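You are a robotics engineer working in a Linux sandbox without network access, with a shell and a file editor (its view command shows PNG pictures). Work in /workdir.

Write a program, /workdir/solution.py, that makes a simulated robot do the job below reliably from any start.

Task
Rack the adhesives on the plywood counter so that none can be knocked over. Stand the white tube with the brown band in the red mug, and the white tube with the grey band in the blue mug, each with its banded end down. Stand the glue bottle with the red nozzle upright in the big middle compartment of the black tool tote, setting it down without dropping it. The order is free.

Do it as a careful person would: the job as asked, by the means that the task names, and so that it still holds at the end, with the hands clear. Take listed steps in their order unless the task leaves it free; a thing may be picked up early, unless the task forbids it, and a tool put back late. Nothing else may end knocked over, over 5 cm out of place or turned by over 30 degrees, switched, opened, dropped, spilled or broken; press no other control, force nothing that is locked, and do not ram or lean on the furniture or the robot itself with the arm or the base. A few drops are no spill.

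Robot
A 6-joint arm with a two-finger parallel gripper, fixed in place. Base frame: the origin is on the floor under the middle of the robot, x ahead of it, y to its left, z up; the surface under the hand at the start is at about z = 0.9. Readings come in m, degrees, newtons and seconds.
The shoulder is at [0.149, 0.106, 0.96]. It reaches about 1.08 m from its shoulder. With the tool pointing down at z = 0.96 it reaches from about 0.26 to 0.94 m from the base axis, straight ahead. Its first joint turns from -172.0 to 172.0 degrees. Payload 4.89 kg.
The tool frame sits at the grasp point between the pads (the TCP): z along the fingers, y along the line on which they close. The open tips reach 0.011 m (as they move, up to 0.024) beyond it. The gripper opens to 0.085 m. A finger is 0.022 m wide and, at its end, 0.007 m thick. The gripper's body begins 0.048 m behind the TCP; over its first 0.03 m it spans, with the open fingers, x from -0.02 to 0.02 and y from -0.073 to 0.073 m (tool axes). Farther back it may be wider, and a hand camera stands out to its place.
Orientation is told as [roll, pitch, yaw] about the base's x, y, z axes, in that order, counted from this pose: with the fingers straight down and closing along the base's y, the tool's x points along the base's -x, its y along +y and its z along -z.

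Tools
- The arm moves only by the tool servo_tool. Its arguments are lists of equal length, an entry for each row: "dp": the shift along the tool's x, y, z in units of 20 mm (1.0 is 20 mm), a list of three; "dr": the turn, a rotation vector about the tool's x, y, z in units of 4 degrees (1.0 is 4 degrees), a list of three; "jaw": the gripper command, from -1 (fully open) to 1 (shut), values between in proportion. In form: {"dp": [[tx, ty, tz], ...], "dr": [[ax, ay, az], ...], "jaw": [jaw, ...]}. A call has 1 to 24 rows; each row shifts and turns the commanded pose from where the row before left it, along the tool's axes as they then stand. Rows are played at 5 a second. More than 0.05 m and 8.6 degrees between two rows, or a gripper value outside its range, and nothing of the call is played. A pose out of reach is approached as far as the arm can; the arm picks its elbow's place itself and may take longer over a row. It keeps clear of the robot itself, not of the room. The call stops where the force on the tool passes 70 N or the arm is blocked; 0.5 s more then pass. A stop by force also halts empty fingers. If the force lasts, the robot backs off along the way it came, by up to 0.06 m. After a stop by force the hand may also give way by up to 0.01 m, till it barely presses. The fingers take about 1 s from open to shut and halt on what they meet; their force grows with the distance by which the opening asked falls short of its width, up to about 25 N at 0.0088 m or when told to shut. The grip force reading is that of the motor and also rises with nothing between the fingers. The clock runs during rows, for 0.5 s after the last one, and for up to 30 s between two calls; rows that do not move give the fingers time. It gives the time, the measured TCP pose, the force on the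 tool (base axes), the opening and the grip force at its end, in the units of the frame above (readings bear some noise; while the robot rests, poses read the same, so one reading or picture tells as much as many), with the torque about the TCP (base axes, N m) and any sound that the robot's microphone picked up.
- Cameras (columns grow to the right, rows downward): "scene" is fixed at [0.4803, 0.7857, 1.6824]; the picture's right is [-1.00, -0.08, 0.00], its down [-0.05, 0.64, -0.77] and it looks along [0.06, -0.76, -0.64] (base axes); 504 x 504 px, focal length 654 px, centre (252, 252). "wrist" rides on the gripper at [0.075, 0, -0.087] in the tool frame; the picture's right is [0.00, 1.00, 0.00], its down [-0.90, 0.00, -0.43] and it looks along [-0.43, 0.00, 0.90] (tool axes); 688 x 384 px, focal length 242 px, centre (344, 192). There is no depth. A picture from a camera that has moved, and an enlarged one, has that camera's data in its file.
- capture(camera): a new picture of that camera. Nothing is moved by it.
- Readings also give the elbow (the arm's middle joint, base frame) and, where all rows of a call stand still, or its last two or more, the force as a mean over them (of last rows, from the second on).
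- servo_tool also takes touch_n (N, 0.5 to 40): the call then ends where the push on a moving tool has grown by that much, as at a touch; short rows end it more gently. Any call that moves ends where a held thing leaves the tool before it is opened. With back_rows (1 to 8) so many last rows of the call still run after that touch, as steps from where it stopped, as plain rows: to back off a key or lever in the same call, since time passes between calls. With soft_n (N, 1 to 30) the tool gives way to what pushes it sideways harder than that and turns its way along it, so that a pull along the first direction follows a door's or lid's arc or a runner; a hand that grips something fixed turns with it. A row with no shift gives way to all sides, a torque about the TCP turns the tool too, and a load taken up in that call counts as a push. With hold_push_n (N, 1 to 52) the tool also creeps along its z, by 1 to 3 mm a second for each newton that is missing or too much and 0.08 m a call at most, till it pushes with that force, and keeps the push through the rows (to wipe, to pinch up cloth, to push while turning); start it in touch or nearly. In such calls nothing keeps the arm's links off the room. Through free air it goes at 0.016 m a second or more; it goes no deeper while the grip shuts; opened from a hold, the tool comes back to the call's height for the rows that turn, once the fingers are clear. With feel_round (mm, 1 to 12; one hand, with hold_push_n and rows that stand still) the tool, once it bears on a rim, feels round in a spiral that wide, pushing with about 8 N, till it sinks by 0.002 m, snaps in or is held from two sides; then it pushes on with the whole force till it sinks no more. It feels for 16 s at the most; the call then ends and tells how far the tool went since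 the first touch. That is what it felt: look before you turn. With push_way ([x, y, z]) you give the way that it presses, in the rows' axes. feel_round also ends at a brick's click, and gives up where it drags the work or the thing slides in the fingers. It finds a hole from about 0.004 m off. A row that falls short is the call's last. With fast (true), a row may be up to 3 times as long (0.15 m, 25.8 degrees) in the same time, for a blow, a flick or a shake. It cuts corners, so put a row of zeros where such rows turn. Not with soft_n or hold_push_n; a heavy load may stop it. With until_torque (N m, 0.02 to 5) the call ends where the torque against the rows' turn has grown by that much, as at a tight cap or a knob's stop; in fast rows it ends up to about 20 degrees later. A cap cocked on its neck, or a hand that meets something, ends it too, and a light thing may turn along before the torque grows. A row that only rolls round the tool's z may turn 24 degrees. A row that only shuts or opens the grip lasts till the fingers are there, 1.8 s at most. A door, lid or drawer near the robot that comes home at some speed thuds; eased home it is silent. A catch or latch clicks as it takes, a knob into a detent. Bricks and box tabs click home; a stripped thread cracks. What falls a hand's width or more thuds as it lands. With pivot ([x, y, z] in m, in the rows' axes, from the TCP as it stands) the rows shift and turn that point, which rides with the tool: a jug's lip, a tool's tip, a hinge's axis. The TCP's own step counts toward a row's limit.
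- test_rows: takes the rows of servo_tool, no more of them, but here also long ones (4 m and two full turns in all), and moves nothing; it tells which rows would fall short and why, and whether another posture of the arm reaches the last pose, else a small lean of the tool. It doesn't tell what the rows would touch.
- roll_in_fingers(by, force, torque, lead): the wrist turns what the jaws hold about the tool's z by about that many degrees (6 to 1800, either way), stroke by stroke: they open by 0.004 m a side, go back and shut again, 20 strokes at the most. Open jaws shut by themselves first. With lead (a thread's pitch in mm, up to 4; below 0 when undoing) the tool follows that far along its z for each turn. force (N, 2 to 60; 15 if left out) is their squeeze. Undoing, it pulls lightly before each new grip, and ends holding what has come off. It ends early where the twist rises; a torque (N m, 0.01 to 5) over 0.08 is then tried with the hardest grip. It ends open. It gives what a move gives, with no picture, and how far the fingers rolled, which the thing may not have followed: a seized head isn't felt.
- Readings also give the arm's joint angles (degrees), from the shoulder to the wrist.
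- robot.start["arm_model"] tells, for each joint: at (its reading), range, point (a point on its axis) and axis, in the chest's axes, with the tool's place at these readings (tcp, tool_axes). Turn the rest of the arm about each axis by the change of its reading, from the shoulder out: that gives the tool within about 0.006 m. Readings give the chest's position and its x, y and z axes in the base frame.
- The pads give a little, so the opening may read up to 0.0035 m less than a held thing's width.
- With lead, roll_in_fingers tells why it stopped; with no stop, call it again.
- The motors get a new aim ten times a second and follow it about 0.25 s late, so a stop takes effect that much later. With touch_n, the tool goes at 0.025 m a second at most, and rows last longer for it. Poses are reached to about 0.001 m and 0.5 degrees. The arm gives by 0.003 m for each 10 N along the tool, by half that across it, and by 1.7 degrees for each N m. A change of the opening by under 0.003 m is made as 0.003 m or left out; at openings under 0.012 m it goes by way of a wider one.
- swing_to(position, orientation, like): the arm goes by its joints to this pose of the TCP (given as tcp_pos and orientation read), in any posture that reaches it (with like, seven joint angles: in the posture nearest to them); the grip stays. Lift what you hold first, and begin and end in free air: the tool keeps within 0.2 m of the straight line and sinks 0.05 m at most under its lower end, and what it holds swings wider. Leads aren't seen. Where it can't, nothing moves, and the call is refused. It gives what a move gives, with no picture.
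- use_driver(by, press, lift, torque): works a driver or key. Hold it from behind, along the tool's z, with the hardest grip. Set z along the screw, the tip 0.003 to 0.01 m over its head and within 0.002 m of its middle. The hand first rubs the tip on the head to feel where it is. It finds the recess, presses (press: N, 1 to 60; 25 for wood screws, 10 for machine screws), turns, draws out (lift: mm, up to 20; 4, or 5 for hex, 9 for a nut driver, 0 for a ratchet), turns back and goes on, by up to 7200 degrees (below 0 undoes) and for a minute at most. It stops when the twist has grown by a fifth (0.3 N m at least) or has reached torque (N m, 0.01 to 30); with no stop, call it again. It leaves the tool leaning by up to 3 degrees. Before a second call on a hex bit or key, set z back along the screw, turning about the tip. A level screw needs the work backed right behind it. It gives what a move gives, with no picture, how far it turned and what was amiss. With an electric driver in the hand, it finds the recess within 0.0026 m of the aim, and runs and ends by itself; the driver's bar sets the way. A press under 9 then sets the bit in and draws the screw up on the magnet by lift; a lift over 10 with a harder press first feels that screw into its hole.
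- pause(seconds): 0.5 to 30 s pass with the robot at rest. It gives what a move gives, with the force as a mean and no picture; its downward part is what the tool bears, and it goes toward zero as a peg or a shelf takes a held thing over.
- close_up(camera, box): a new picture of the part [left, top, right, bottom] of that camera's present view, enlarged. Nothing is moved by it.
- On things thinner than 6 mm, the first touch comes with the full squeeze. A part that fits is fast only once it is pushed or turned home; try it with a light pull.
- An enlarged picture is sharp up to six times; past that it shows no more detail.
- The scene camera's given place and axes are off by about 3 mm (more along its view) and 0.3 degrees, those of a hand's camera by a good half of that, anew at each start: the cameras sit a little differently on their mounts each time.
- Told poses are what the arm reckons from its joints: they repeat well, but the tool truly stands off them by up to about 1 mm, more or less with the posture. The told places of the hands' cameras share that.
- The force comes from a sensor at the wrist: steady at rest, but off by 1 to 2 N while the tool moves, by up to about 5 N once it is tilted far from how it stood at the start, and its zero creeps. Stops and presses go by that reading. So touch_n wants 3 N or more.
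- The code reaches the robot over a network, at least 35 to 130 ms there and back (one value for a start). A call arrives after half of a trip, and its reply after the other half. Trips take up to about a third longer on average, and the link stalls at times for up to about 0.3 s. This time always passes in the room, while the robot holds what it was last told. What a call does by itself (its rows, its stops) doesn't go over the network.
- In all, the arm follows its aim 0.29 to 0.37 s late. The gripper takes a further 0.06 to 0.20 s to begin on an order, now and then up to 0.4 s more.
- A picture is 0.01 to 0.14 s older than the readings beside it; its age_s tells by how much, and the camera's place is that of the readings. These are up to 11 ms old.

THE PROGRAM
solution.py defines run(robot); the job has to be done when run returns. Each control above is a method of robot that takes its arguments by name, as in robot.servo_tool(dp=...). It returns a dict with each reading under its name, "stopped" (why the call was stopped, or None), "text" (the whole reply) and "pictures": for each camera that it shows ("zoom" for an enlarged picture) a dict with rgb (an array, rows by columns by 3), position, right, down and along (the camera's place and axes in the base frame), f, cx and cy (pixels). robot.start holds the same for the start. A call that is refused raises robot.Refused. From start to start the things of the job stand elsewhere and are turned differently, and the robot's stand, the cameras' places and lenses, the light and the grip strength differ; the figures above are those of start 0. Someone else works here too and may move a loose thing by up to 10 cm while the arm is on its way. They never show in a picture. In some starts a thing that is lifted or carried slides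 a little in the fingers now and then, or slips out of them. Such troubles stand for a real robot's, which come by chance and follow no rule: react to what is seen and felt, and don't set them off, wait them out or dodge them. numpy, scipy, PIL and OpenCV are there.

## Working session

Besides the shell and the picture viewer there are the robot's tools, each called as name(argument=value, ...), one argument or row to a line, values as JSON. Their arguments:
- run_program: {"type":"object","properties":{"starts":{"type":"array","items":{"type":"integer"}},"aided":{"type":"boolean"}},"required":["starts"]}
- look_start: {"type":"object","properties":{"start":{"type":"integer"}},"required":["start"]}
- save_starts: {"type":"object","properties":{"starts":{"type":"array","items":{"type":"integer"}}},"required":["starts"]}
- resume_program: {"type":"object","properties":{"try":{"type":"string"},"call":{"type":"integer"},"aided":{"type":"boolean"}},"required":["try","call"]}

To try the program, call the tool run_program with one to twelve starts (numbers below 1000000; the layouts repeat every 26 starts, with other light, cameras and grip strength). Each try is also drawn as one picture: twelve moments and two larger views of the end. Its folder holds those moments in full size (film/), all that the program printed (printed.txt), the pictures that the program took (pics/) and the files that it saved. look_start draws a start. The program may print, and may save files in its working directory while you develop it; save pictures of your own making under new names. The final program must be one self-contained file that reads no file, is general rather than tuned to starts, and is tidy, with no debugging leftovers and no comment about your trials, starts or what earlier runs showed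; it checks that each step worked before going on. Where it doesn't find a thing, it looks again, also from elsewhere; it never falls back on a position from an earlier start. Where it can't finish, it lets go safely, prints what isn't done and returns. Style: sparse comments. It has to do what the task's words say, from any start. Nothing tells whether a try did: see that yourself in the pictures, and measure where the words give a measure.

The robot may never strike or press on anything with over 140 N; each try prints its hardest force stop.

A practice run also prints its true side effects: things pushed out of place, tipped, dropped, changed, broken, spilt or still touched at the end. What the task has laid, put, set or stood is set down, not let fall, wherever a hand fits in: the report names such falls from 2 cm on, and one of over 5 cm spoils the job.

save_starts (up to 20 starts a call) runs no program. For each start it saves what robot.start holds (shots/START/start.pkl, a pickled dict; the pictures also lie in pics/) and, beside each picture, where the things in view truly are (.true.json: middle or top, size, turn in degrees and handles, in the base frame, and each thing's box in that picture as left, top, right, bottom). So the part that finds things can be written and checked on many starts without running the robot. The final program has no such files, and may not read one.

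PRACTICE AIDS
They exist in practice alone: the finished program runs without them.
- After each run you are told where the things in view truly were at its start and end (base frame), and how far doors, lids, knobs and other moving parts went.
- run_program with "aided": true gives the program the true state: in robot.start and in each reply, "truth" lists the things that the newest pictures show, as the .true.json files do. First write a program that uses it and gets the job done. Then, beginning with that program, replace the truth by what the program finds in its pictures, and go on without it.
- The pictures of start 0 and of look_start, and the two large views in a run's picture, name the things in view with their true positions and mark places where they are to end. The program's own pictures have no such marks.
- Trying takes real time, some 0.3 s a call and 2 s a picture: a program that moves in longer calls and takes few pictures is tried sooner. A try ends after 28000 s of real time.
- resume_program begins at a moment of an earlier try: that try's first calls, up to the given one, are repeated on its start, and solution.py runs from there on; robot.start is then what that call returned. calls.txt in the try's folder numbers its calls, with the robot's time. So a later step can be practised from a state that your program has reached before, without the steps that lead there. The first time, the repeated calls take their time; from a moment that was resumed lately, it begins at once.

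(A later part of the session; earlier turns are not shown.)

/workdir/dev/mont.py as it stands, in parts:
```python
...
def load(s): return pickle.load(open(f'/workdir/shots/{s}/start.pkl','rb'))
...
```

View /workdir/runs/006_start0/film.png

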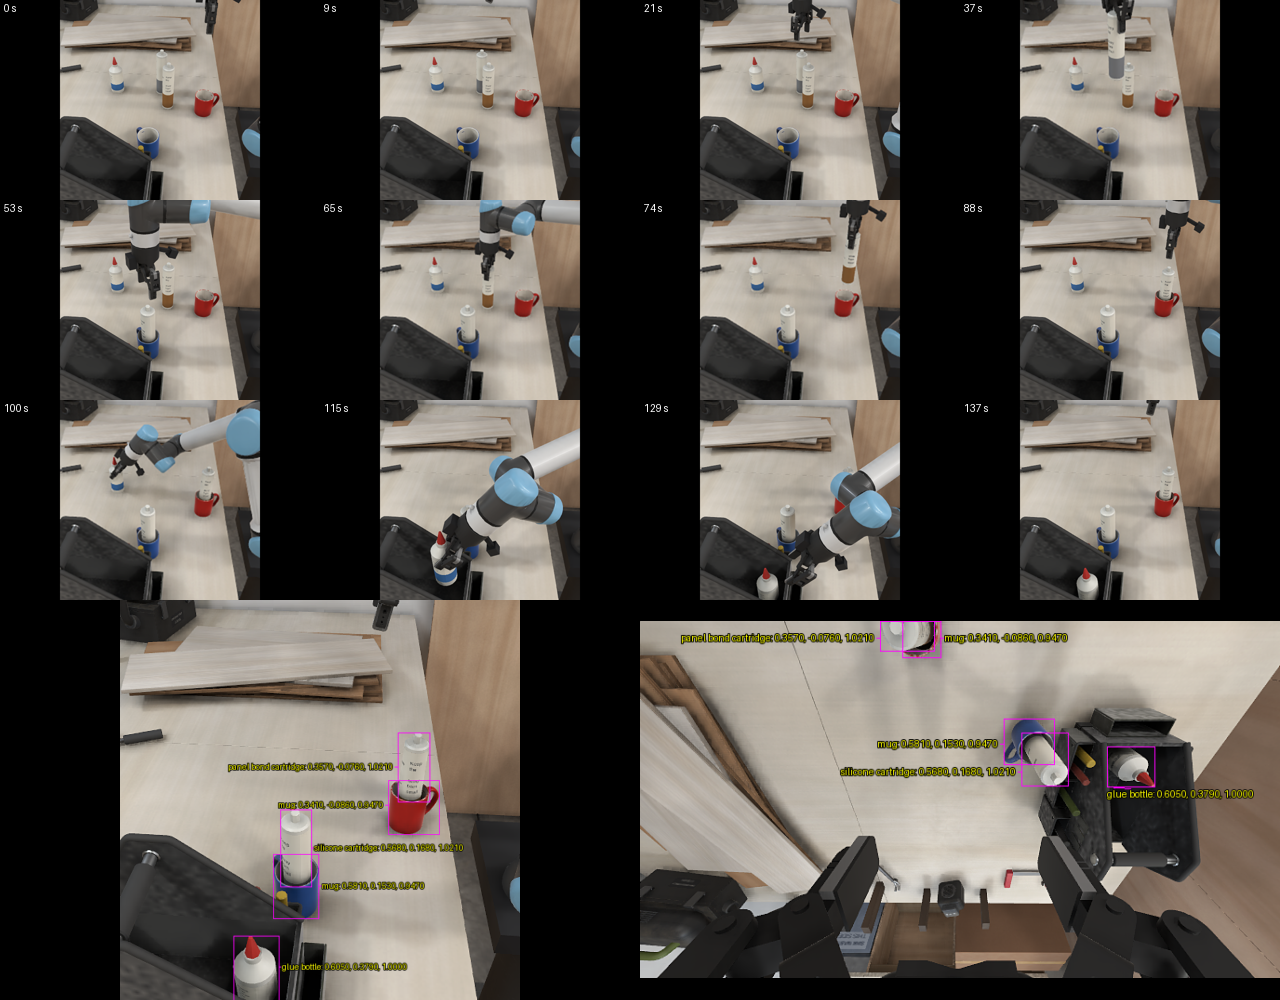

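run_program(
  starts=[1,2,3,4,5,6,7,8],
  aided=true,
)

```text
start 1: the program ran to its end; ended at 139 s after 85 calls; force stops 0; side effects: none; picture: runs/007_start1/film.png
truly, at the start (base frame, m): panel bond cartridge middle [0.521, -0.184, 1.014], turned -99.0 degrees; mug middle [0.61, 0.014, 0.947], turned 174.0 degrees; silicone cartridge middle [0.649, -0.326, 1.014], turned -29.0 degrees; mug middle [0.818, 0.127, 0.947], turned -137.0 degrees; glue bottle middle [0.966, 0.167, 0.992], turned -46.0 degrees; tool tote top [0.755, 0.379, 0.908], turned 0.0 degrees
truly, at the end (base frame, m): panel bond cartridge middle [0.628, 0.012, 1.021], turned -76.0 degrees; mug middle [0.61, 0.014, 0.947], turned 174.0 degrees; silicone cartridge middle [0.833, 0.139, 1.021], turned 10.0 degrees; mug middle [0.818, 0.127, 0.947], turned -137.0 degrees; glue bottle middle [0.705, 0.379, 1.0], turned -97.0 degrees; tool tote top [0.755, 0.379, 0.908], turned 0.0 degrees
truly, parts that move: first clamp jaw slides from 0 (shut) to 70 (open) mm: 0 at the start, 0 to 0 on the way, 0 at the end; first clamp pad slides from 0 (shut) to 12 (open) mm: 0 at the start, 0 to 0 on the way, 0 at the end
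  0.2] w 0.0471 g 25.1 F [0.5, 0.5, 0.4] T [0.06, -0.05, 0.01]  []
lifted t 75.8 [ 0.514  -0.1813  1.1102] [-21.9   0.1] w 0.0471 g 24.9 F [-0.2, 0.0, -4.4] T [-0.01, -0.03, 0.0]  []
rest t 76.8 [ 0.514  -0.1813  1.11  ] [-21.9  -0. ] w 0.0471 g 24.4 F [-0.3, 0.0, -4.3] T [-0.01, -0.06, -0.01]  []
  held err [-0.001   0.0003  0.    ]
above t 84.2 [0.6292 0.0121 1.1998] [ 1.4 -0. ] w 0.0471 g 24.7 F [-0.2, -0.1, -3.6] T [0.01, -0.05, 0.0]  []
  held err [-0.0012 -0.0001  0.0002]
low t 88.7 [0.6288 0.0122 1.1097] [ 1.4 -0. ] w 0.0471 g 24.8 F [0.0, -0.2, -3.4] T [0.03, -0.01, 0.0]  []
touch t 91.8 [0.6284 0.0123 1.0917] [1.4 0.2] w 0.0471 g 24.8 F [-0.2, 0.1, -2.5] T [-0.03, -0.07, 0.0] stopped in row 13: the force on the tool changed by as much as was asked; the commanded pose now lies on the row's line, as far along as the tool got []
  dz [-0.0003  0.0003 -0.0033  0.0031  0.0035]
open t 93.3 [0.6285 0.0122 1.0917] [ 0.9 -0.2] w 0.0849 g 0.2 F [-0.4, 0.1, 0.2] T [-0.03, -0.06, 0.0]  []
back t 95.8 [0.6288 0.0119 1.2115] [ 0.9 -0.2] w 0.0849 g 0.1 F [-0.4, -0.2, -0.2] T [0.03, -0.05, -0.01]  []
  end [-0.0007 -0.      0.007 ]
== grey tube
lean 10.0 True 0.11935599127048523
at t 105.4 [ 0.6484 -0.3257  1.0849] [-28.7   9.8] w 0.0849 g 0.0 F [-0.1, 0.3, 0.2] T [-0.05, -0.01, 0.0]  []
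shut t 107.9 [ 0.6484 -0.3258  1.085 ] [-28.7  10.3] w 0.048 g 24.5 F [-0.7, 0.0, 0.3] T [-0.04, -0.06, 0.01]  []
lifted t 109.8 [ 0.6425 -0.3219  1.1096] [-29.3  10.1] w 0.048 g 24.3 F [-0.1, 0.0, -3.9] T [0.01, -0.03, -0.01]  []
rest t 110.8 [ 0.6426 -0.322   1.1097] [-29.3  10.1] w 0.048 g 24.9 F [-0.2, -0.1, -4.0] T [0.0, -0.06, -0.01]  []
  held err [-0.0003 -0.0006  0.0003]
above t 120.3 [0.8307 0.1395 1.1996] [10.1  9.8] w 0.048 g 24.5 F [-0.6, 0.2, -3.3] T [-0.06, -0.09, -0.01]  []
  held err [ 0.0004 -0.0005  0.0004]
low t 124.7 [0.8324 0.1401 1.1107] [10.1  9.8] w 0.048 g 24.5 F [-0.1, 0.4, -3.6] T [-0.06, -0.02, -0.01]  []
touch t 127.9 [0.8322 0.1397 1.0918] [10.4 10.4] w 0.048 g 24.5 F [0.0, 0.4, -1.8] T [0.05, -0.08, 0.0] stopped in row 13: the force on the tool changed by as much as was asked; the commanded pose now lies on the row's line, as far along as the tool got []
  dz [ 0.001  -0.     -0.0032  0.0025  0.007 ]
open t 129.4 [0.8322 0.1397 1.0918] [10.4 10.4] w 0.0852 g 0.0 F [-0.5, 0.2, 0.6] T [-0.05, -0.07, 0.01]  []
back t 131.9 [0.81   0.1359 1.2098] [10.4 10.4] w 0.0852 g 0.0 F [-0.3, 0.3, -0.5] T [-0.06, -0.06, -0.01]  []
  end [ 0.0013 -0.0008  0.007 ]

start 2: the program crashed; ended at 14 s after 10 calls; force stops 0; side effects: none; picture: runs/007_start2/film.png
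truly, at the start (base frame, m): panel bond cartridge middle [0.339, -0.216, 1.014], turned -26.0 degrees; mug middle [0.385, 0.33, 0.947], turned 77.0 degrees; silicone cartridge middle [0.591, 0.194, 1.014], turned -128.0 degrees; mug middle [0.492, -0.019, 0.947], turned -115.0 degrees; glue bottle middle [1.083, 0.01, 0.992], turned 87.0 degrees
truly, at the end (base frame, m): panel bond cartridge middle [0.339, -0.216, 1.014], turned -26.0 degrees; mug middle [0.385, 0.33, 0.947], turned 77.0 degrees; silicone cartridge middle [0.591, 0.194, 1.014], turned -128.0 degrees; mug middle [0.492, -0.019, 0.947], turned -115.0 degrees; glue bottle middle [1.083, 0.01, 0.992], turned 87.0 degrees
Traceback (most recent call last):
  File "solution.py", line 541, in run
    n=P.order(todo,W)[0][0]; todo.remove(n); print('==',n)
      ~~~~~~~^^^^^^^^
  File "solution.py", line 384, in order
    best = min(itertools.permutations(names), key=total)
  File "solution.py", line 382, in total
    return sum(cost(frozenset(order[:k]), name) * (1 - 0.01 * k) for k, name in enumerate(order))
  File "solution.py", line 382, in <genexpr>
    return sum(cost(frozenset(order[:k]), name) * (1 - 0.01 * k) for k, name in enumerate(order))
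               ~~~~^^^^^^^^^^^^^^^^^^^^^^^^^^^^
  File "solution.py", line 378, in cost
    costs[done, name] = self.move_for(name, then)[0]
                        ~~~~~~~~~~~~~^^^^^^^^^^^^
  File "solution.py", line 358, in move_for
    options.append((cost + take.cost + self.to_home(load, world).cost, load, take, True))
                                       ~~~~~~~~~~~~^^^^^^^^^^^^^
  File "solution.py", line 324, in to_home
    home = world[HOMES[load.name]]
           ~~~~~^^^^^^^^^^^^^^^^^^
KeyError: 'tote'

start 3: the program ran to its end; ended at 139 s after 85 calls; force stops 0; side effects: none; picture: runs/007_start3/film.png
truly, at the start (base frame, m): panel bond cartridge middle [0.694, -0.079, 1.014], turned -47.0 degrees; mug middle [0.362, -0.14, 0.947], turned 87.0 degrees; silicone cartridge middle [0.489, -0.18, 1.014], turned -45.0 degrees; mug middle [0.876, 0.075, 0.947], turned -25.0 degrees; glue bottle middle [1.124, 0.035, 0.992], turned -131.0 degrees; tool tote top [0.705, 0.329, 0.908], turned 0.0 degrees; nut driver middle [0.63, 0.219, 0.983], turned 0.0 degrees; nut driver middle [0.67, 0.219, 0.987], turned 0.0 degrees
truly, at the end (base frame, m): panel bond cartridge middle [0.362, -0.16, 1.021], turned -68.0 degrees; mug middle [0.362, -0.14, 0.947], turned 87.0 degrees; silicone cartridge middle [0.861, 0.082, 1.021], turned -6.0 degrees; mug middle [0.876, 0.075, 0.947], turned -25.0 degrees; glue bottle middle [0.656, 0.329, 1.0], turned -143.0 degrees; tool tote top [0.705, 0.329, 0.908], turned 0.0 degrees
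truly, parts that move: first clamp jaw slides from 0 (shut) to 70 (open) mm: 0 at the start, 0 to 0 on the way, 0 at the end; first clamp pad slides from 0 (shut) to 12 (open) mm: 0 at the start, 0 to 0 on the way, 0 at the end; first clamp handle turns from 0 (shut) to 1080 (open) degrees: 0 at the start, 0 to 0 on the way, 0 at the end
66.7 [1.121  0.0337 1.0042] [11.7 51.8] w 0.0568 g 30.8 F [1.1, 2.1, 0.7] T [-0.22, 0.19, -0.2]  []
lifted t 68.7 [1.1141 0.0345 1.0283] [11.8 51.8] w 0.0568 g 30.5 F [2.6, 2.0, -4.1] T [-0.17, 0.13, -0.18]  []
rest t 69.8 [1.1144 0.0345 1.0281] [11.8 51.8] w 0.0568 g 30.8 F [2.6, 2.2, -3.8] T [-0.19, 0.16, -0.21]  []
  held err [ 0.0016  0.0001 -0.0002]
above t 81.2 [0.6521 0.3297 1.1572] [ 0.2 51.9] w 0.0568 g 30.7 F [2.8, 2.3, -2.8] T [-0.2, 0.28, -0.26]  []
  held err [ 0.0017 -0.0007 -0.0013]
low t 88.2 [0.6531 0.3283 1.0269] [ 0.2 51.9] w 0.0568 g 31.0 F [3.1, 2.1, -2.8] T [-0.17, 0.3, -0.25]  []
touch t 90.8 [0.6529 0.3293 1.0125] [-0.3 52.1] w 0.0568 g 30.2 F [2.9, 2.0, -1.8] T [-0.14, 0.3, -0.25] stopped in row 10: the force on the tool changed by as much as was asked; the commanded pose now lies on the row's line, as far along as the tool got []
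  dz [ 0.0003  0.0003  0.0007 -0.0055  0.0018]
open t 92.2 [0.6529 0.3293 1.0125] [-0.3 52.1] w 0.0739 g 0.0 F [2.7, 2.1, 0.8] T [-0.17, 0.21, -0.27]  []
back t 94.7 [0.5584 0.3295 1.086 ] [-0.3 52.1] w 0.0739 g 0.1 F [3.1, 2.2, 0.6] T [-0.17, 0.23, -0.27]  []
  end [-0.069  0.     0.008]
== grey tube
lean 10.0 True 0.039310698847660946
at t 106.1 [ 0.4883 -0.1798  1.0852] [-33.2   9.8] w 0.0847 g 0.0 F [0.2, 0.6, 0.9] T [-0.05, 0.03, -0.02]  []
shut t 108.5 [ 0.4882 -0.1797  1.0854] [-33.2   9.8] w 0.0471 g 32.4 F [0.6, 0.5, 1.0] T [-0.05, 0.08, -0.01]  []
lifted t 110.4 [ 0.4817 -0.1763  1.1095] [-32.7   9.8] w 0.0471 g 32.5 F [0.5, 0.3, -3.5] T [-0.01, 0.09, -0.01]  []
rest t 111.5 [ 0.4817 -0.1764  1.1095] [-32.7   9.8] w 0.0471 g 32.5 F [0.4, 0.3, -3.4] T [-0.01, 0.08, -0.01]  []
  held err [ 0.0014 -0.0007 -0.0005]
above t 120.6 [0.8576 0.0823 1.1997] [5.8 9.8] w 0.0471 g 32.7 F [0.1, 0.5, -3.0] T [-0.05, 0.0, 0.0]  []
  held err [ 0.0015 -0.0003  0.0003]
low t 125.2 [0.8585 0.0825 1.1109] [ 5.9 10.1] w 0.0471 g 32.4 F [0.5, 0.0, -2.6] T [0.02, 0.08, 0.0]  []
touch t 128.2 [0.859  0.0827 1.0921] [ 5.9 10.1] w 0.0471 g 32.2 F [0.4, 0.1, -1.0] T [0.01, 0.01, -0.01] stopped in row 12: the force on the tool changed by as much as was asked; the commanded pose now lies on the row's line, as far along as the tool got []
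  dz [ 0.0006 -0.0002 -0.0029 -0.001   0.0017]
open t 129.7 [0.859  0.0827 1.0921] [ 5.9 10.1] w 0.0851 g 0.1 F [0.2, 0.2, 1.2] T [-0.01, 0.06, 0.0]  []
back t 132.3 [0.838  0.0802 1.2103] [5.8 9.8] w 0.0851 g 0.0 F [0.7, 0.2, 0.0] T [-0.01, 0.07, -0.02]  []
  end [ 0.002  -0.0009  0.007 ]

start 4: the program ran to its end; ended at 131 s after 84 calls; force stops 0; side effects: none; picture: runs/007_start4/film.png
truly, at the start (base frame, m): panel bond cartridge middle [0.632, -0.038, 1.014], turned -162.0 degrees; mug middle [0.399, -0.104, 0.947], turned -122.0 degrees; silicone cartridge middle [0.522, -0.301, 1.014], turned 120.0 degrees; mug middle [0.719, -0.177, 0.947], turned 98.0 degrees; glue bottle middle [0.759, 0.034, 0.992], turned 94.0 degrees; tool tote top [0.655, 0.329, 0.908], turned 0.0 degrees
truly, at the end (base frame, m): panel bond cartridge middle [0.408, -0.087, 1.021], turned -173.0 degrees; mug middle [0.399, -0.104, 0.947], turned -122.0 degrees; silicone cartridge middle [0.721, -0.194, 1.021], turned 136.0 degrees; mug middle [0.719, -0.177, 0.947], turned 98.0 degrees; glue bottle middle [0.605, 0.328, 1.0], turned 111.0 degrees; tool tote top [0.655, 0.329, 0.908], turned 0.0 degrees
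   0.1] w 0.0477 g 26.7 F [0.5, -0.1, -0.1] T [0.07, 0.07, -0.02]  []
lifted t 64.5 [ 0.5151 -0.2971  1.1102] [-33.4  -0.1] w 0.0477 g 26.5 F [-0.2, 0.1, -4.2] T [0.02, -0.03, -0.01]  []
rest t 65.6 [ 0.5151 -0.2971  1.1101] [-33.4  -0.1] w 0.0477 g 26.7 F [-0.3, 0.2, -4.2] T [0.01, -0.05, -0.01]  []
  held err [ 0.0012 -0.0001 -0.0001]
above t 73.2 [ 0.7213 -0.1957  1.2   ] [-16.5   0.1] w 0.0477 g 26.6 F [-0.1, 0.1, -3.5] T [-0.01, -0.01, 0.01]  []
  held err [ 0.0004  0.0008 -0.    ]
low t 77.9 [ 0.7218 -0.1958  1.1106] [-16.5  -0.1] w 0.0477 g 26.7 F [-0.4, -0.1, -3.8] T [0.02, -0.04, 0.01]  []
touch t 80.9 [ 0.7217 -0.1959  1.0923] [-16.5  -0.3] w 0.0477 g 26.6 F [0.1, 0.1, -2.2] T [-0.03, 0.0, 0.02] stopped in row 12: the force on the tool changed by as much as was asked; the commanded pose now lies on the row's line, as far along as the tool got []
  dz [ 0.0001 -0.0003 -0.0027 -0.0005 -0.0052]
open t 82.4 [ 0.7217 -0.1959  1.0923] [-16.5  -0.3] w 0.0851 g 0.0 F [0.3, 0.1, 0.0] T [0.01, 0.08, 0.01]  []
back t 85.2 [ 0.7213 -0.1958  1.212 ] [-16.5  -0.1] w 0.0851 g 0.0 F [0.2, 0.4, -0.6] T [-0.04, 0.02, -0.01]  []
  end [-0.0006  0.0016  0.007 ]
== glue bottle
lean 37.0 True 0.038578754035193605
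at t 94.9 [0.7577 0.0341 1.0044] [-16.9  37. ] w 0.0851 g 0.0 F [0.3, -0.6, 0.7] T [0.07, 0.13, 0.1]  []
shut t 97.2 [0.7574 0.0344 1.0049] [-17.   37.1] w 0.0576 g 26.0 F [-0.9, -0.7, 0.7] T [0.05, 0.0, 0.11]  []
lifted t 99.1 [0.7494 0.0336 1.0287] [-17.4  37. ] w 0.0576 g 26.0 F [0.5, -0.8, -3.5] T [0.09, 0.13, 0.08]  []
rest t 100.2 [0.7495 0.0336 1.0285] [-17.4  37. ] w 0.0576 g 25.2 F [0.6, -0.4, -3.6] T [0.03, 0.13, 0.05]  []
  held err [-0.0002 -0.0001 -0.0001]
above t 109.9 [0.6031 0.3288 1.1572] [ 0.2 37.1] w 0.0576 g 25.9 F [0.0, -0.7, -3.2] T [0.07, 0.08, 0.11]  []
  held err [-0.0001  0.0002 -0.0008]
low t 116.7 [0.6031 0.3292 1.0281] [-0.3 36.9] w 0.0576 g 25.2 F [-0.1, -0.7, -3.3] T [0.05, 0.08, 0.11]  []
touch t 119.4 [0.6036 0.3293 1.0132] [ 0.2 36.9] w 0.0576 g 25.9 F [-0.2, -0.3, -2.1] T [0.04, 0.12, 0.08] stopped in row 10: the force on the tool changed by as much as was asked; the commanded pose now lies on the row's line, as far along as the tool got []
  dz [ 0.0004  0.0003  0.0008  0.0028 -0.0017]
open t 120.7 [0.6036 0.3293 1.0132] [ 0.2 37. ] w 0.0739 g 0.1 F [0.0, -0.3, 0.8] T [0.02, 0.08, 0.08]  []
back t 123.2 [0.5315 0.3286 1.1085] [ 0.2 37. ] w 0.0739 g 0.0 F [0.3, -0.3, 0.1] T [0.0, 0.08, 0.07]  []
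  end [-0.07  -0.001  0.008]

start 5: the program ran to its end; ended at 135 s after 83 calls; force stops 0; side effects: none; picture: runs/007_start5/film.png
truly, at the start (base frame, m): panel bond cartridge middle [0.47, -0.253, 1.014], turned -116.0 degrees; mug middle [0.459, -0.082, 0.947], turned 138.0 degrees; silicone cartridge middle [0.759, 0.022, 1.014], turned -136.0 degrees; mug middle [0.895, -0.073, 0.947], turned 125.0 degrees; glue bottle middle [1.03, -0.193, 0.992], turned -154.0 degrees
truly, at the end (base frame, m): panel bond cartridge middle [0.473, -0.094, 1.021], turned -97.0 degrees; mug middle [0.459, -0.082, 0.947], turned 138.0 degrees; silicone cartridge middle [0.905, -0.086, 1.021], turned -144.0 degrees; mug middle [0.895, -0.073, 0.947], turned 125.0 degrees; glue bottle middle [0.754, 0.329, 1.0], turned -143.0 degrees; tool tote top [0.805, 0.329, 0.908], turned 0.0 degrees
 37.5 F [-0.2, -0.3, 0.5] T [0.02, 0.0, -0.01]  []
lifted t 76.5 [ 0.463  -0.2481  1.1101] [-31.5   0. ] w 0.0475 g 38.3 F [0.3, -0.1, -3.8] T [0.03, 0.04, -0.01]  []
rest t 77.6 [ 0.4631 -0.2481  1.11  ] [-31.5   0. ] w 0.0475 g 38.0 F [0.6, -0.4, -4.2] T [0.06, 0.08, -0.01]  []
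  held err [-0.0001  0.0001  0.    ]
above t 84.7 [ 0.473  -0.0953  1.2   ] [-13.1   0.2] w 0.0475 g 38.3 F [0.1, 0.5, -3.4] T [-0.07, 0.01, 0.01]  []
  held err [-0.0006  0.0004 -0.    ]
low t 89.4 [ 0.4731 -0.0955  1.1103] [-12.6  -0. ] w 0.0475 g 37.8 F [0.1, 0.0, -3.2] T [0.01, 0.02, 0.01]  []
touch t 92.5 [ 0.4732 -0.0947  1.0922] [-12.6   0.1] w 0.0475 g 37.4 F [-0.2, -0.1, -3.3] T [0.01, -0.01, 0.01] stopped in row 12: the force on the tool changed by as much as was asked; the commanded pose now lies on the row's line, as far along as the tool got []
  dz [ 0.0002 -0.0001 -0.0028  0.0047  0.0017]
open t 94.0 [ 0.4732 -0.0947  1.0922] [-12.6   0.1] w 0.0851 g 0.1 F [0.0, 0.3, -0.4] T [-0.02, 0.01, 0.0]  []
back t 96.4 [ 0.4733 -0.0935  1.2115] [-12.7  -0.3] w 0.0851 g 0.1 F [0.4, -0.4, -0.2] T [0.07, 0.04, -0.01]  []
  end [0.     0.0006 0.007 ]
== grey tube
lean 20.0 True 0.11059155663026737
at t 105.6 [0.7578 0.0219 1.0847] [ 1.9 20.2] w 0.0851 g 0.0 F [-0.6, -0.1, -0.3] T [0.0, -0.12, 0.02]  []
shut t 108.0 [0.7577 0.0217 1.0849] [ 1.8 20.2] w 0.0481 g 37.4 F [0.0, -1.1, -0.5] T [0.09, -0.06, 0.05]  []
lifted t 109.9 [0.7497 0.022  1.1093] [ 1.9 20.2] w 0.0481 g 37.8 F [-0.1, -0.2, -4.4] T [0.02, -0.04, 0.01]  []
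rest t 111.0 [0.7498 0.022  1.1091] [ 1.9 20.2] w 0.0481 g 37.6 F [0.1, -0.3, -4.5] T [0.04, -0.02, 0.02]  []
  held err [-0.0005  0.0009 -0.0003]
above t 116.6 [ 0.905  -0.0878  1.1997] [-5.5 19.8] w 0.0481 g 37.5 F [-0.1, 0.3, -3.7] T [-0.06, -0.01, 0.0]  []
  held err [0.0006 0.0018 0.0001]
low t 121.2 [ 0.9046 -0.0881  1.1103] [-6.  19.8] w 0.0481 g 37.1 F [-0.1, -0.5, -3.9] T [0.06, -0.03, 0.04]  []
touch t 124.2 [ 0.9038 -0.0876  1.0922] [-6.  20.2] w 0.0481 g 38.0 F [-0.2, -0.1, -2.8] T [-0.01, -0.04, 0.02] stopped in row 12: the force on the tool changed by as much as was asked; the commanded pose now lies on the row's line, as far along as the tool got []
  dz [-0.001   0.0007 -0.0026 -0.0008  0.0035]
open t 125.7 [ 0.9038 -0.0876  1.0922] [-6.  20.2] w 0.0851 g 0.1 F [-0.2, -0.2, -0.3] T [0.04, -0.04, 0.03]  []
back t 128.4 [ 0.8626 -0.083   1.2048] [-6.  20.2] w 0.0851 g 0.1 F [-0.3, -0.6, -1.0] T [0.06, -0.1, 0.03]  []
  end [-0.0008  0.0024  0.007 ]

start 6: the program ran to its end; ended at 128 s after 83 calls; force stops 0; side effects: none; picture: runs/007_start6/film.png
truly, at the start (base frame, m): panel bond cartridge middle [0.622, -0.183, 1.014], turned -88.0 degrees; mug middle [0.517, -0.011, 0.947], turned -85.0 degrees; silicone cartridge middle [0.988, -0.12, 1.014], turned -84.0 degrees; mug middle [0.804, 0.002, 0.947], turned 159.0 degrees; glue bottle middle [0.991, -0.05, 0.992], turned 3.0 degrees; nut driver middle [0.73, 0.169, 0.983], turned 0.0 degrees; nut driver middle [0.77, 0.169, 0.987], turned 0.0 degrees
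truly, at the end (base frame, m): panel bond cartridge middle [0.513, 0.007, 1.021], turned -69.0 degrees; mug middle [0.517, -0.011, 0.947], turned -85.0 degrees; silicone cartridge middle [0.821, -0.006, 1.021], turned -27.0 degrees; mug middle [0.804, 0.002, 0.947], turned 159.0 degrees; glue bottle middle [0.755, 0.278, 1.0], turned -24.0 degrees
.5, 1.9] T [0.03, -0.17, 0.09]  []
lifted t 60.3 [ 0.9797 -0.1173  1.109 ] [-57.5  39.9] w 0.0477 g 35.9 F [-0.3, -0.2, -4.8] T [-0.09, -0.1, 0.01]  []
rest t 61.4 [ 0.9797 -0.1173  1.1088] [-57.5  39.9] w 0.0477 g 36.0 F [-0.5, -0.3, -4.9] T [-0.09, -0.14, 0.04]  []
  held err [ 0.0004 -0.0003 -0.0005]
above t 70.4 [ 0.8201 -0.0053  1.1995] [-0.2 40. ] w 0.0477 g 36.2 F [-1.2, 3.5, -3.9] T [-0.51, -0.17, -0.33]  []
  held err [-0.     -0.0007 -0.0012]
low t 75.0 [ 0.8188 -0.0055  1.1095] [-0.7 39.9] w 0.0477 g 35.3 F [-1.3, 3.0, -3.9] T [-0.45, -0.19, -0.29]  []
touch t 78.0 [ 0.8192 -0.004   1.0921] [-0.2 39.9] w 0.0477 g 35.7 F [-0.4, 3.6, -3.2] T [-0.54, -0.11, -0.34] stopped in row 12: the force on the tool changed by as much as was asked; the commanded pose now lies on the row's line, as far along as the tool got []
  dz [-0.0004  0.0007 -0.0022  0.0024 -0.0017]
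open t 79.4 [ 0.8191 -0.004   1.092 ] [-0.2 40.4] w 0.0851 g 0.1 F [-0.9, 3.4, -0.3] T [-0.49, -0.16, -0.33]  []
back t 82.1 [ 0.7413 -0.0033  1.184 ] [-0.2 40.4] w 0.0851 g 0.1 F [-0.7, 2.4, -1.2] T [-0.37, -0.22, -0.25]  []
  end [-0.0006 -0.0013  0.007 ]
== glue bottle
lean 37.0 True 0.030476372819606086
at t 92.4 [ 0.9892 -0.05    1.005 ] [26.6 36.7] w 0.0851 g 0.0 F [-1.5, 4.1, -0.4] T [-0.58, -0.24, -0.38]  []
shut t 94.6 [ 0.9887 -0.0502  1.0058] [26.9 37. ] w 0.0576 g 34.9 F [-1.2, 3.3, 2.6] T [-0.65, -0.16, -0.39]  []
lifted t 96.4 [ 0.9821 -0.0506  1.028 ] [26.9 37.2] w 0.0572 g 34.7 F [-1.4, 3.7, -4.2] T [-0.54, -0.21, -0.37]  []
rest t 97.5 [ 0.9821 -0.0506  1.0278] [27.  37.2] w 0.0572 g 34.4 F [-1.5, 4.0, -4.3] T [-0.57, -0.23, -0.4]  []
  held err [-0.     -0.0004 -0.0014]
above t 107.4 [0.7534 0.2775 1.1568] [-0.2 36.9] w 0.0572 g 34.8 F [-0.5, 3.2, -4.4] T [-0.49, -0.13, -0.29]  []
  held err [-0.     -0.0005 -0.0014]
low t 114.0 [0.7523 0.2781 1.0281] [-0.2 36.9] w 0.0572 g 34.5 F [-0.7, 3.1, -4.3] T [-0.47, -0.16, -0.26]  []
touch t 116.6 [0.7533 0.2775 1.0141] [ 0.2 36.9] w 0.0576 g 34.6 F [-0.5, 3.0, -3.4] T [-0.48, -0.18, -0.25] stopped in row 10: the force on the tool changed by as much as was asked; the commanded pose now lies on the row's line, as far along as the tool got []
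  dz [ 0.0001 -0.0005  0.0017  0.0042 -0.0017]
open t 117.8 [0.7534 0.2775 1.0142] [ 0.3 36.8] w 0.0749 g 0.1 F [-1.0, 2.9, -0.7] T [-0.44, -0.2, -0.26]  []
back t 120.5 [0.6811 0.2774 1.1101] [ 0.3 36.9] w 0.0749 g 0.0 F [-0.3, 3.2, -1.2] T [-0.46, -0.18, -0.29]  []
  end [-0.07   0.     0.008]

start 7: the program ran to its end; ended at 137 s after 85 calls; force stops 0; side effects: none; picture: runs/007_start7/film.png
truly, at the start (base frame, m): panel bond cartridge middle [0.466, -0.341, 1.014], turned -154.0 degrees; mug middle [0.486, 0.152, 0.947], turned 60.0 degrees; silicone cartridge middle [0.753, -0.347, 1.014], turned -66.0 degrees; mug middle [0.634, -0.119, 0.947], turned 0.0 degrees; glue bottle middle [0.946, 0.1, 0.992], turned 0.0 degrees; tool tote top [0.755, 0.329, 0.908], turned 0.0 degrees
truly, at the end (base frame, m): panel bond cartridge middle [0.477, 0.136, 1.021], turned -96.0 degrees; mug middle [0.486, 0.152, 0.947], turned 60.0 degrees; silicone cartridge middle [0.615, -0.121, 1.021], turned -52.0 degrees; mug middle [0.634, -0.119, 0.947], turned 0.0 degrees; glue bottle middle [0.705, 0.329, 1.0], turned -17.0 degrees; tool tote top [0.755, 0.329, 0.908], turned 0.0 degrees
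truly, parts that move: first clamp jaw slides from 0 (shut) to 70 (open) mm: 0 at the start, 0 to 0 on the way, 0 at the end; first clamp pad slides from 0 (shut) to 12 (open) mm: 0 at the start, 0 to 0 on the way, 0 at the end
8 g 41.3 F [0.5, -0.3, 0.0] T [0.09, 0.03, 0.02]  []
lifted t 75.1 [ 0.4604 -0.3358  1.1102] [-40.1  -0.1] w 0.048 g 41.1 F [-0.1, -0.8, -3.8] T [0.12, -0.01, 0.0]  []
rest t 76.2 [ 0.4604 -0.3358  1.11  ] [-40.1  -0.1] w 0.048 g 41.9 F [0.2, -0.6, -3.9] T [0.08, 0.03, 0.0]  []
  held err [-0.0002 -0.0004 -0.    ]
above t 85.2 [0.4767 0.136  1.2007] [18.4  0.2] w 0.048 g 41.3 F [0.0, -0.1, -3.3] T [0.01, 0.0, 0.01]  []
  held err [-0.0003 -0.0002 -0.0007]
low t 90.0 [0.4767 0.1354 1.1093] [17.9  0.1] w 0.048 g 41.9 F [-0.1, -0.4, -3.6] T [0.05, -0.02, 0.03]  []
touch t 92.9 [0.4772 0.1356 1.092 ] [17.9  0.1] w 0.048 g 41.5 F [-0.1, -0.3, -2.7] T [0.05, 0.0, 0.02] stopped in row 12: the force on the tool changed by as much as was asked; the commanded pose now lies on the row's line, as far along as the tool got []
  dz [ 0.0006 -0.0001 -0.003  -0.0023  0.0017]
open t 94.4 [0.4772 0.1357 1.092 ] [17.9  0.1] w 0.0853 g 0.0 F [-0.2, -0.5, 0.3] T [0.07, -0.02, 0.02]  []
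back t 96.9 [0.4767 0.1356 1.2115] [17.9  0.1] w 0.0853 g 0.1 F [-0.4, -0.5, -0.2] T [0.07, -0.05, -0.01]  []
  end [0.0004 0.0003 0.007 ]
== grey tube
lean 10.0 True 0.10726371947230794
at t 107.9 [ 0.7526 -0.3468  1.0852] [-26.7  10. ] w 0.0853 g 0.2 F [-0.4, 0.4, 0.0] T [-0.05, -0.08, 0.0]  []
shut t 110.3 [ 0.7527 -0.3466  1.0852] [-26.3  10. ] w 0.0476 g 41.6 F [0.0, 0.9, -0.1] T [-0.13, -0.06, -0.01]  []
lifted t 112.2 [ 0.7452 -0.3429  1.1098] [-26.8   9.7] w 0.0476 g 41.5 F [-0.6, 0.1, -4.1] T [0.0, -0.11, 0.0]  []
rest t 113.3 [ 0.7453 -0.3428  1.1097] [-26.8   9.7] w 0.0476 g 42.2 F [-0.5, -0.1, -4.2] T [0.02, -0.1, 0.01]  []
  held err [ 0.0001 -0.0014 -0.0007]
above t 121.0 [ 0.6147 -0.1185  1.2004] [-12.1   9.9] w 0.0476 g 41.3 F [-0.3, 0.2, -3.4] T [-0.02, -0.05, 0.01]  []
  held err [ 0.0001 -0.0005 -0.0004]
low t 125.8 [ 0.6151 -0.1189  1.1096] [-12.1   9.9] w 0.0476 g 40.8 F [-0.4, 0.1, -4.2] T [-0.02, -0.06, 0.0]  []
touch t 128.6 [ 0.6154 -0.1186  1.0926] [-12.1  10.2] w 0.0476 g 41.9 F [-0.2, -0.2, -3.3] T [0.0, -0.09, 0.02] stopped in row 11: the force on the tool changed by as much as was asked; the commanded pose now lies on the row's line, as far along as the tool got []
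  dz [ 0.0007  0.0003 -0.0024  0.0009  0.0035]
open t 130.1 [ 0.6144 -0.119   1.0925] [-12.1  10.2] w 0.0853 g 0.1 F [-0.3, 0.0, -0.3] T [0.0, -0.06, 0.0]  []
back t 132.6 [ 0.5935 -0.1149  1.2107] [-12.   10.3] w 0.0853 g 0.0 F [0.0, -0.2, -1.0] T [0.02, -0.05, -0.01]  []
  end [-0.0002 -0.002   0.007 ]

start 8: the program ran to its end; ended at 129 s after 83 calls; force stops 0; side effects: none; picture: runs/007_start8/film.png
truly, at the start (base frame, m): panel bond cartridge middle [0.494, -0.127, 1.014], turned -48.0 degrees; mug middle [0.518, 0.026, 0.947], turned -116.0 degrees; silicone cartridge middle [0.806, -0.271, 1.014], turned -89.0 degrees; mug middle [0.847, -0.114, 0.947], turned 114.0 degrees; glue bottle middle [1.005, 0.06, 0.992], turned -115.0 degrees; tool tote top [0.755, 0.329, 0.908], turned 0.0 degrees
truly, at the end (base frame, m): panel bond cartridge middle [0.526, 0.042, 1.021], turned -27.0 degrees; mug middle [0.518, 0.026, 0.947], turned -116.0 degrees; silicone cartridge middle [0.853, -0.132, 1.021], turned -78.0 degrees; mug middle [0.847, -0.114, 0.947], turned 114.0 degrees; glue bottle middle [0.706, 0.329, 1.0], turned -119.0 degrees; tool tote top [0.755, 0.329, 0.908], turned 0.0 degrees
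truly, parts that move: first clamp jaw slides from 0 (shut) to 70 (open) mm: 0 at the start, 0 to 0 on the way, 0 at the end; first clamp pad slides from 0 (shut) to 12 (open) mm: 0 at the start, 0 to 0 on the way, 0 at the end
32.3 F [-0.1, -0.2, -0.9] T [-0.06, -0.03, 0.02]  []
lifted t 62.5 [ 0.7981 -0.2683  1.1094] [-19.9  19.9] w 0.0479 g 32.1 F [-0.4, 0.7, -5.7] T [-0.09, -0.13, -0.04]  []
rest t 63.5 [ 0.7981 -0.2682  1.1094] [-19.9  19.9] w 0.0479 g 32.7 F [-0.5, 0.7, -5.6] T [-0.09, -0.15, -0.05]  []
  held err [-0.0008 -0.0006 -0.0006]
above t 70.5 [ 0.8541 -0.131   1.1999] [-9.1 20.1] w 0.0479 g 32.7 F [-0.7, 0.2, -5.3] T [0.0, -0.13, 0.0]  []
  held err [-0.0014  0.0002 -0.0001]
low t 75.1 [ 0.8533 -0.1307  1.1107] [-9.4 19.8] w 0.0479 g 32.0 F [-1.5, 0.2, -5.2] T [-0.03, -0.24, 0.03]  []
touch t 78.2 [ 0.8538 -0.1307  1.0924] [-9.4 20. ] w 0.0479 g 33.0 F [-1.0, 0.0, -3.8] T [-0.08, -0.26, -0.02] stopped in row 13: the force on the tool changed by as much as was asked; the commanded pose now lies on the row's line, as far along as the tool got []
  dz [ 0.0002  0.0003 -0.0024 -0.0012  0.    ]
open t 79.7 [ 0.8538 -0.1307  1.0924] [-9.4 19.9] w 0.0851 g 0.0 F [-0.7, 0.0, -1.8] T [0.02, -0.16, 0.0]  []
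back t 82.2 [ 0.8128 -0.1242  1.2053] [-9.4 20. ] w 0.0851 g 0.0 F [-0.4, 0.1, -2.0] T [-0.02, -0.15, -0.02]  []
  end [-0.0016 -0.0008  0.007 ]
== glue bottle
lean 37.0 True 0.034716892888255996
at t 91.9 [1.0024 0.0595 1.0045] [ 3.6 36.9] w 0.0851 g 0.1 F [-1.5, 0.5, -3.4] T [-0.06, -0.38, -0.04]  []
shut t 94.2 [1.0021 0.0595 1.0049] [ 3.6 36.9] w 0.0571 g 31.1 F [-2.2, 0.5, -3.8] T [-0.01, -0.48, -0.01]  []
lifted t 96.1 [0.9962 0.0603 1.0287] [ 3.6 36.9] w 0.0571 g 31.3 F [-1.4, 0.3, -7.8] T [-0.02, -0.43, -0.05]  []
rest t 97.1 [0.9962 0.0603 1.0287] [ 3.6 36.9] w 0.0571 g 31.1 F [-1.4, 0.0, -7.8] T [0.03, -0.43, -0.02]  []
  held err [ 0.0012 -0.0004 -0.0003]
above t 107.5 [0.7034 0.3297 1.158 ] [ 0.3 37. ] w 0.0571 g 30.7 F [-1.3, 0.5, -6.9] T [-0.05, -0.32, -0.04]  []
  held err [ 0.0008 -0.0007 -0.0006]
low t 114.6 [0.7035 0.3291 1.0271] [-0.2 37. ] w 0.0571 g 30.8 F [-1.1, -0.1, -6.3] T [-0.01, -0.27, 0.02]  []
touch t 117.3 [0.703  0.3292 1.0128] [-0.2 37. ] w 0.0571 g 30.9 F [-1.4, 0.4, -6.4] T [-0.02, -0.49, -0.01] stopped in row 11: the force on the tool changed by as much as was asked; the commanded pose now lies on the row's line, as far along as the tool got []
  dz [-0.0002  0.0002  0.0004 -0.0028  0.    ]
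open t 118.6 [0.703  0.3292 1.0128] [-0.2 37. ] w 0.0745 g 0.2 F [-1.5, -0.4, -3.8] T [0.04, -0.45, 0.02]  []
back t 121.2 [0.6305 0.3293 1.1081] [-0.2 37. ] w 0.0745 g 0.0 F [-1.1, 0.4, -4.4] T [-0.01, -0.46, -0.04]  []
  end [-0.069  0.     0.008]
```

```bash
cd /workdir; grep -E "MOVED|TILTED|STOP" runs/00[67]_start*/printed.txt | cut -c1-250; grep "held err" runs/00[67]*/printed.txt | grep -E "0\.00[3-9]|0\.0[1-9]"; python3 - <<'E'
import pickle,cv2,numpy as np
R=pickle.load(open('runs/007_start5/rec.pkl','rb'))
print([r['tag'] for r in R])
ims=[r['pics']['wrist']['rgb'][...,::-1] for r in R]
idx=[0,1,2,3,4,6,7,8,9,11,12,13,14,16,17]
ims=[ims[i] for i in idx]
cv2.imwrite('dev/a.png',cv2.resize(np.vstack([np.hstack(ims[i:i+3]) for i in range(0,15,3)]),None,fx=0.8,fy=0.8,interpolation=cv2.INTER_AREA))
E
```

```text
['survey', 'survey', 'survey', 'pre glue bottle', 'at glue bottle', 'lifted glue bottle', 'above glue bottle', 'after glue bottle', 'pre brown tube', 'at brown tube', 'lifted brown tube', 'above brown tube', 'after brown tube', 'pre grey tube', 'at grey tube', 'lifted grey tube', 'above grey tube', 'after grey tube', 'end']
```

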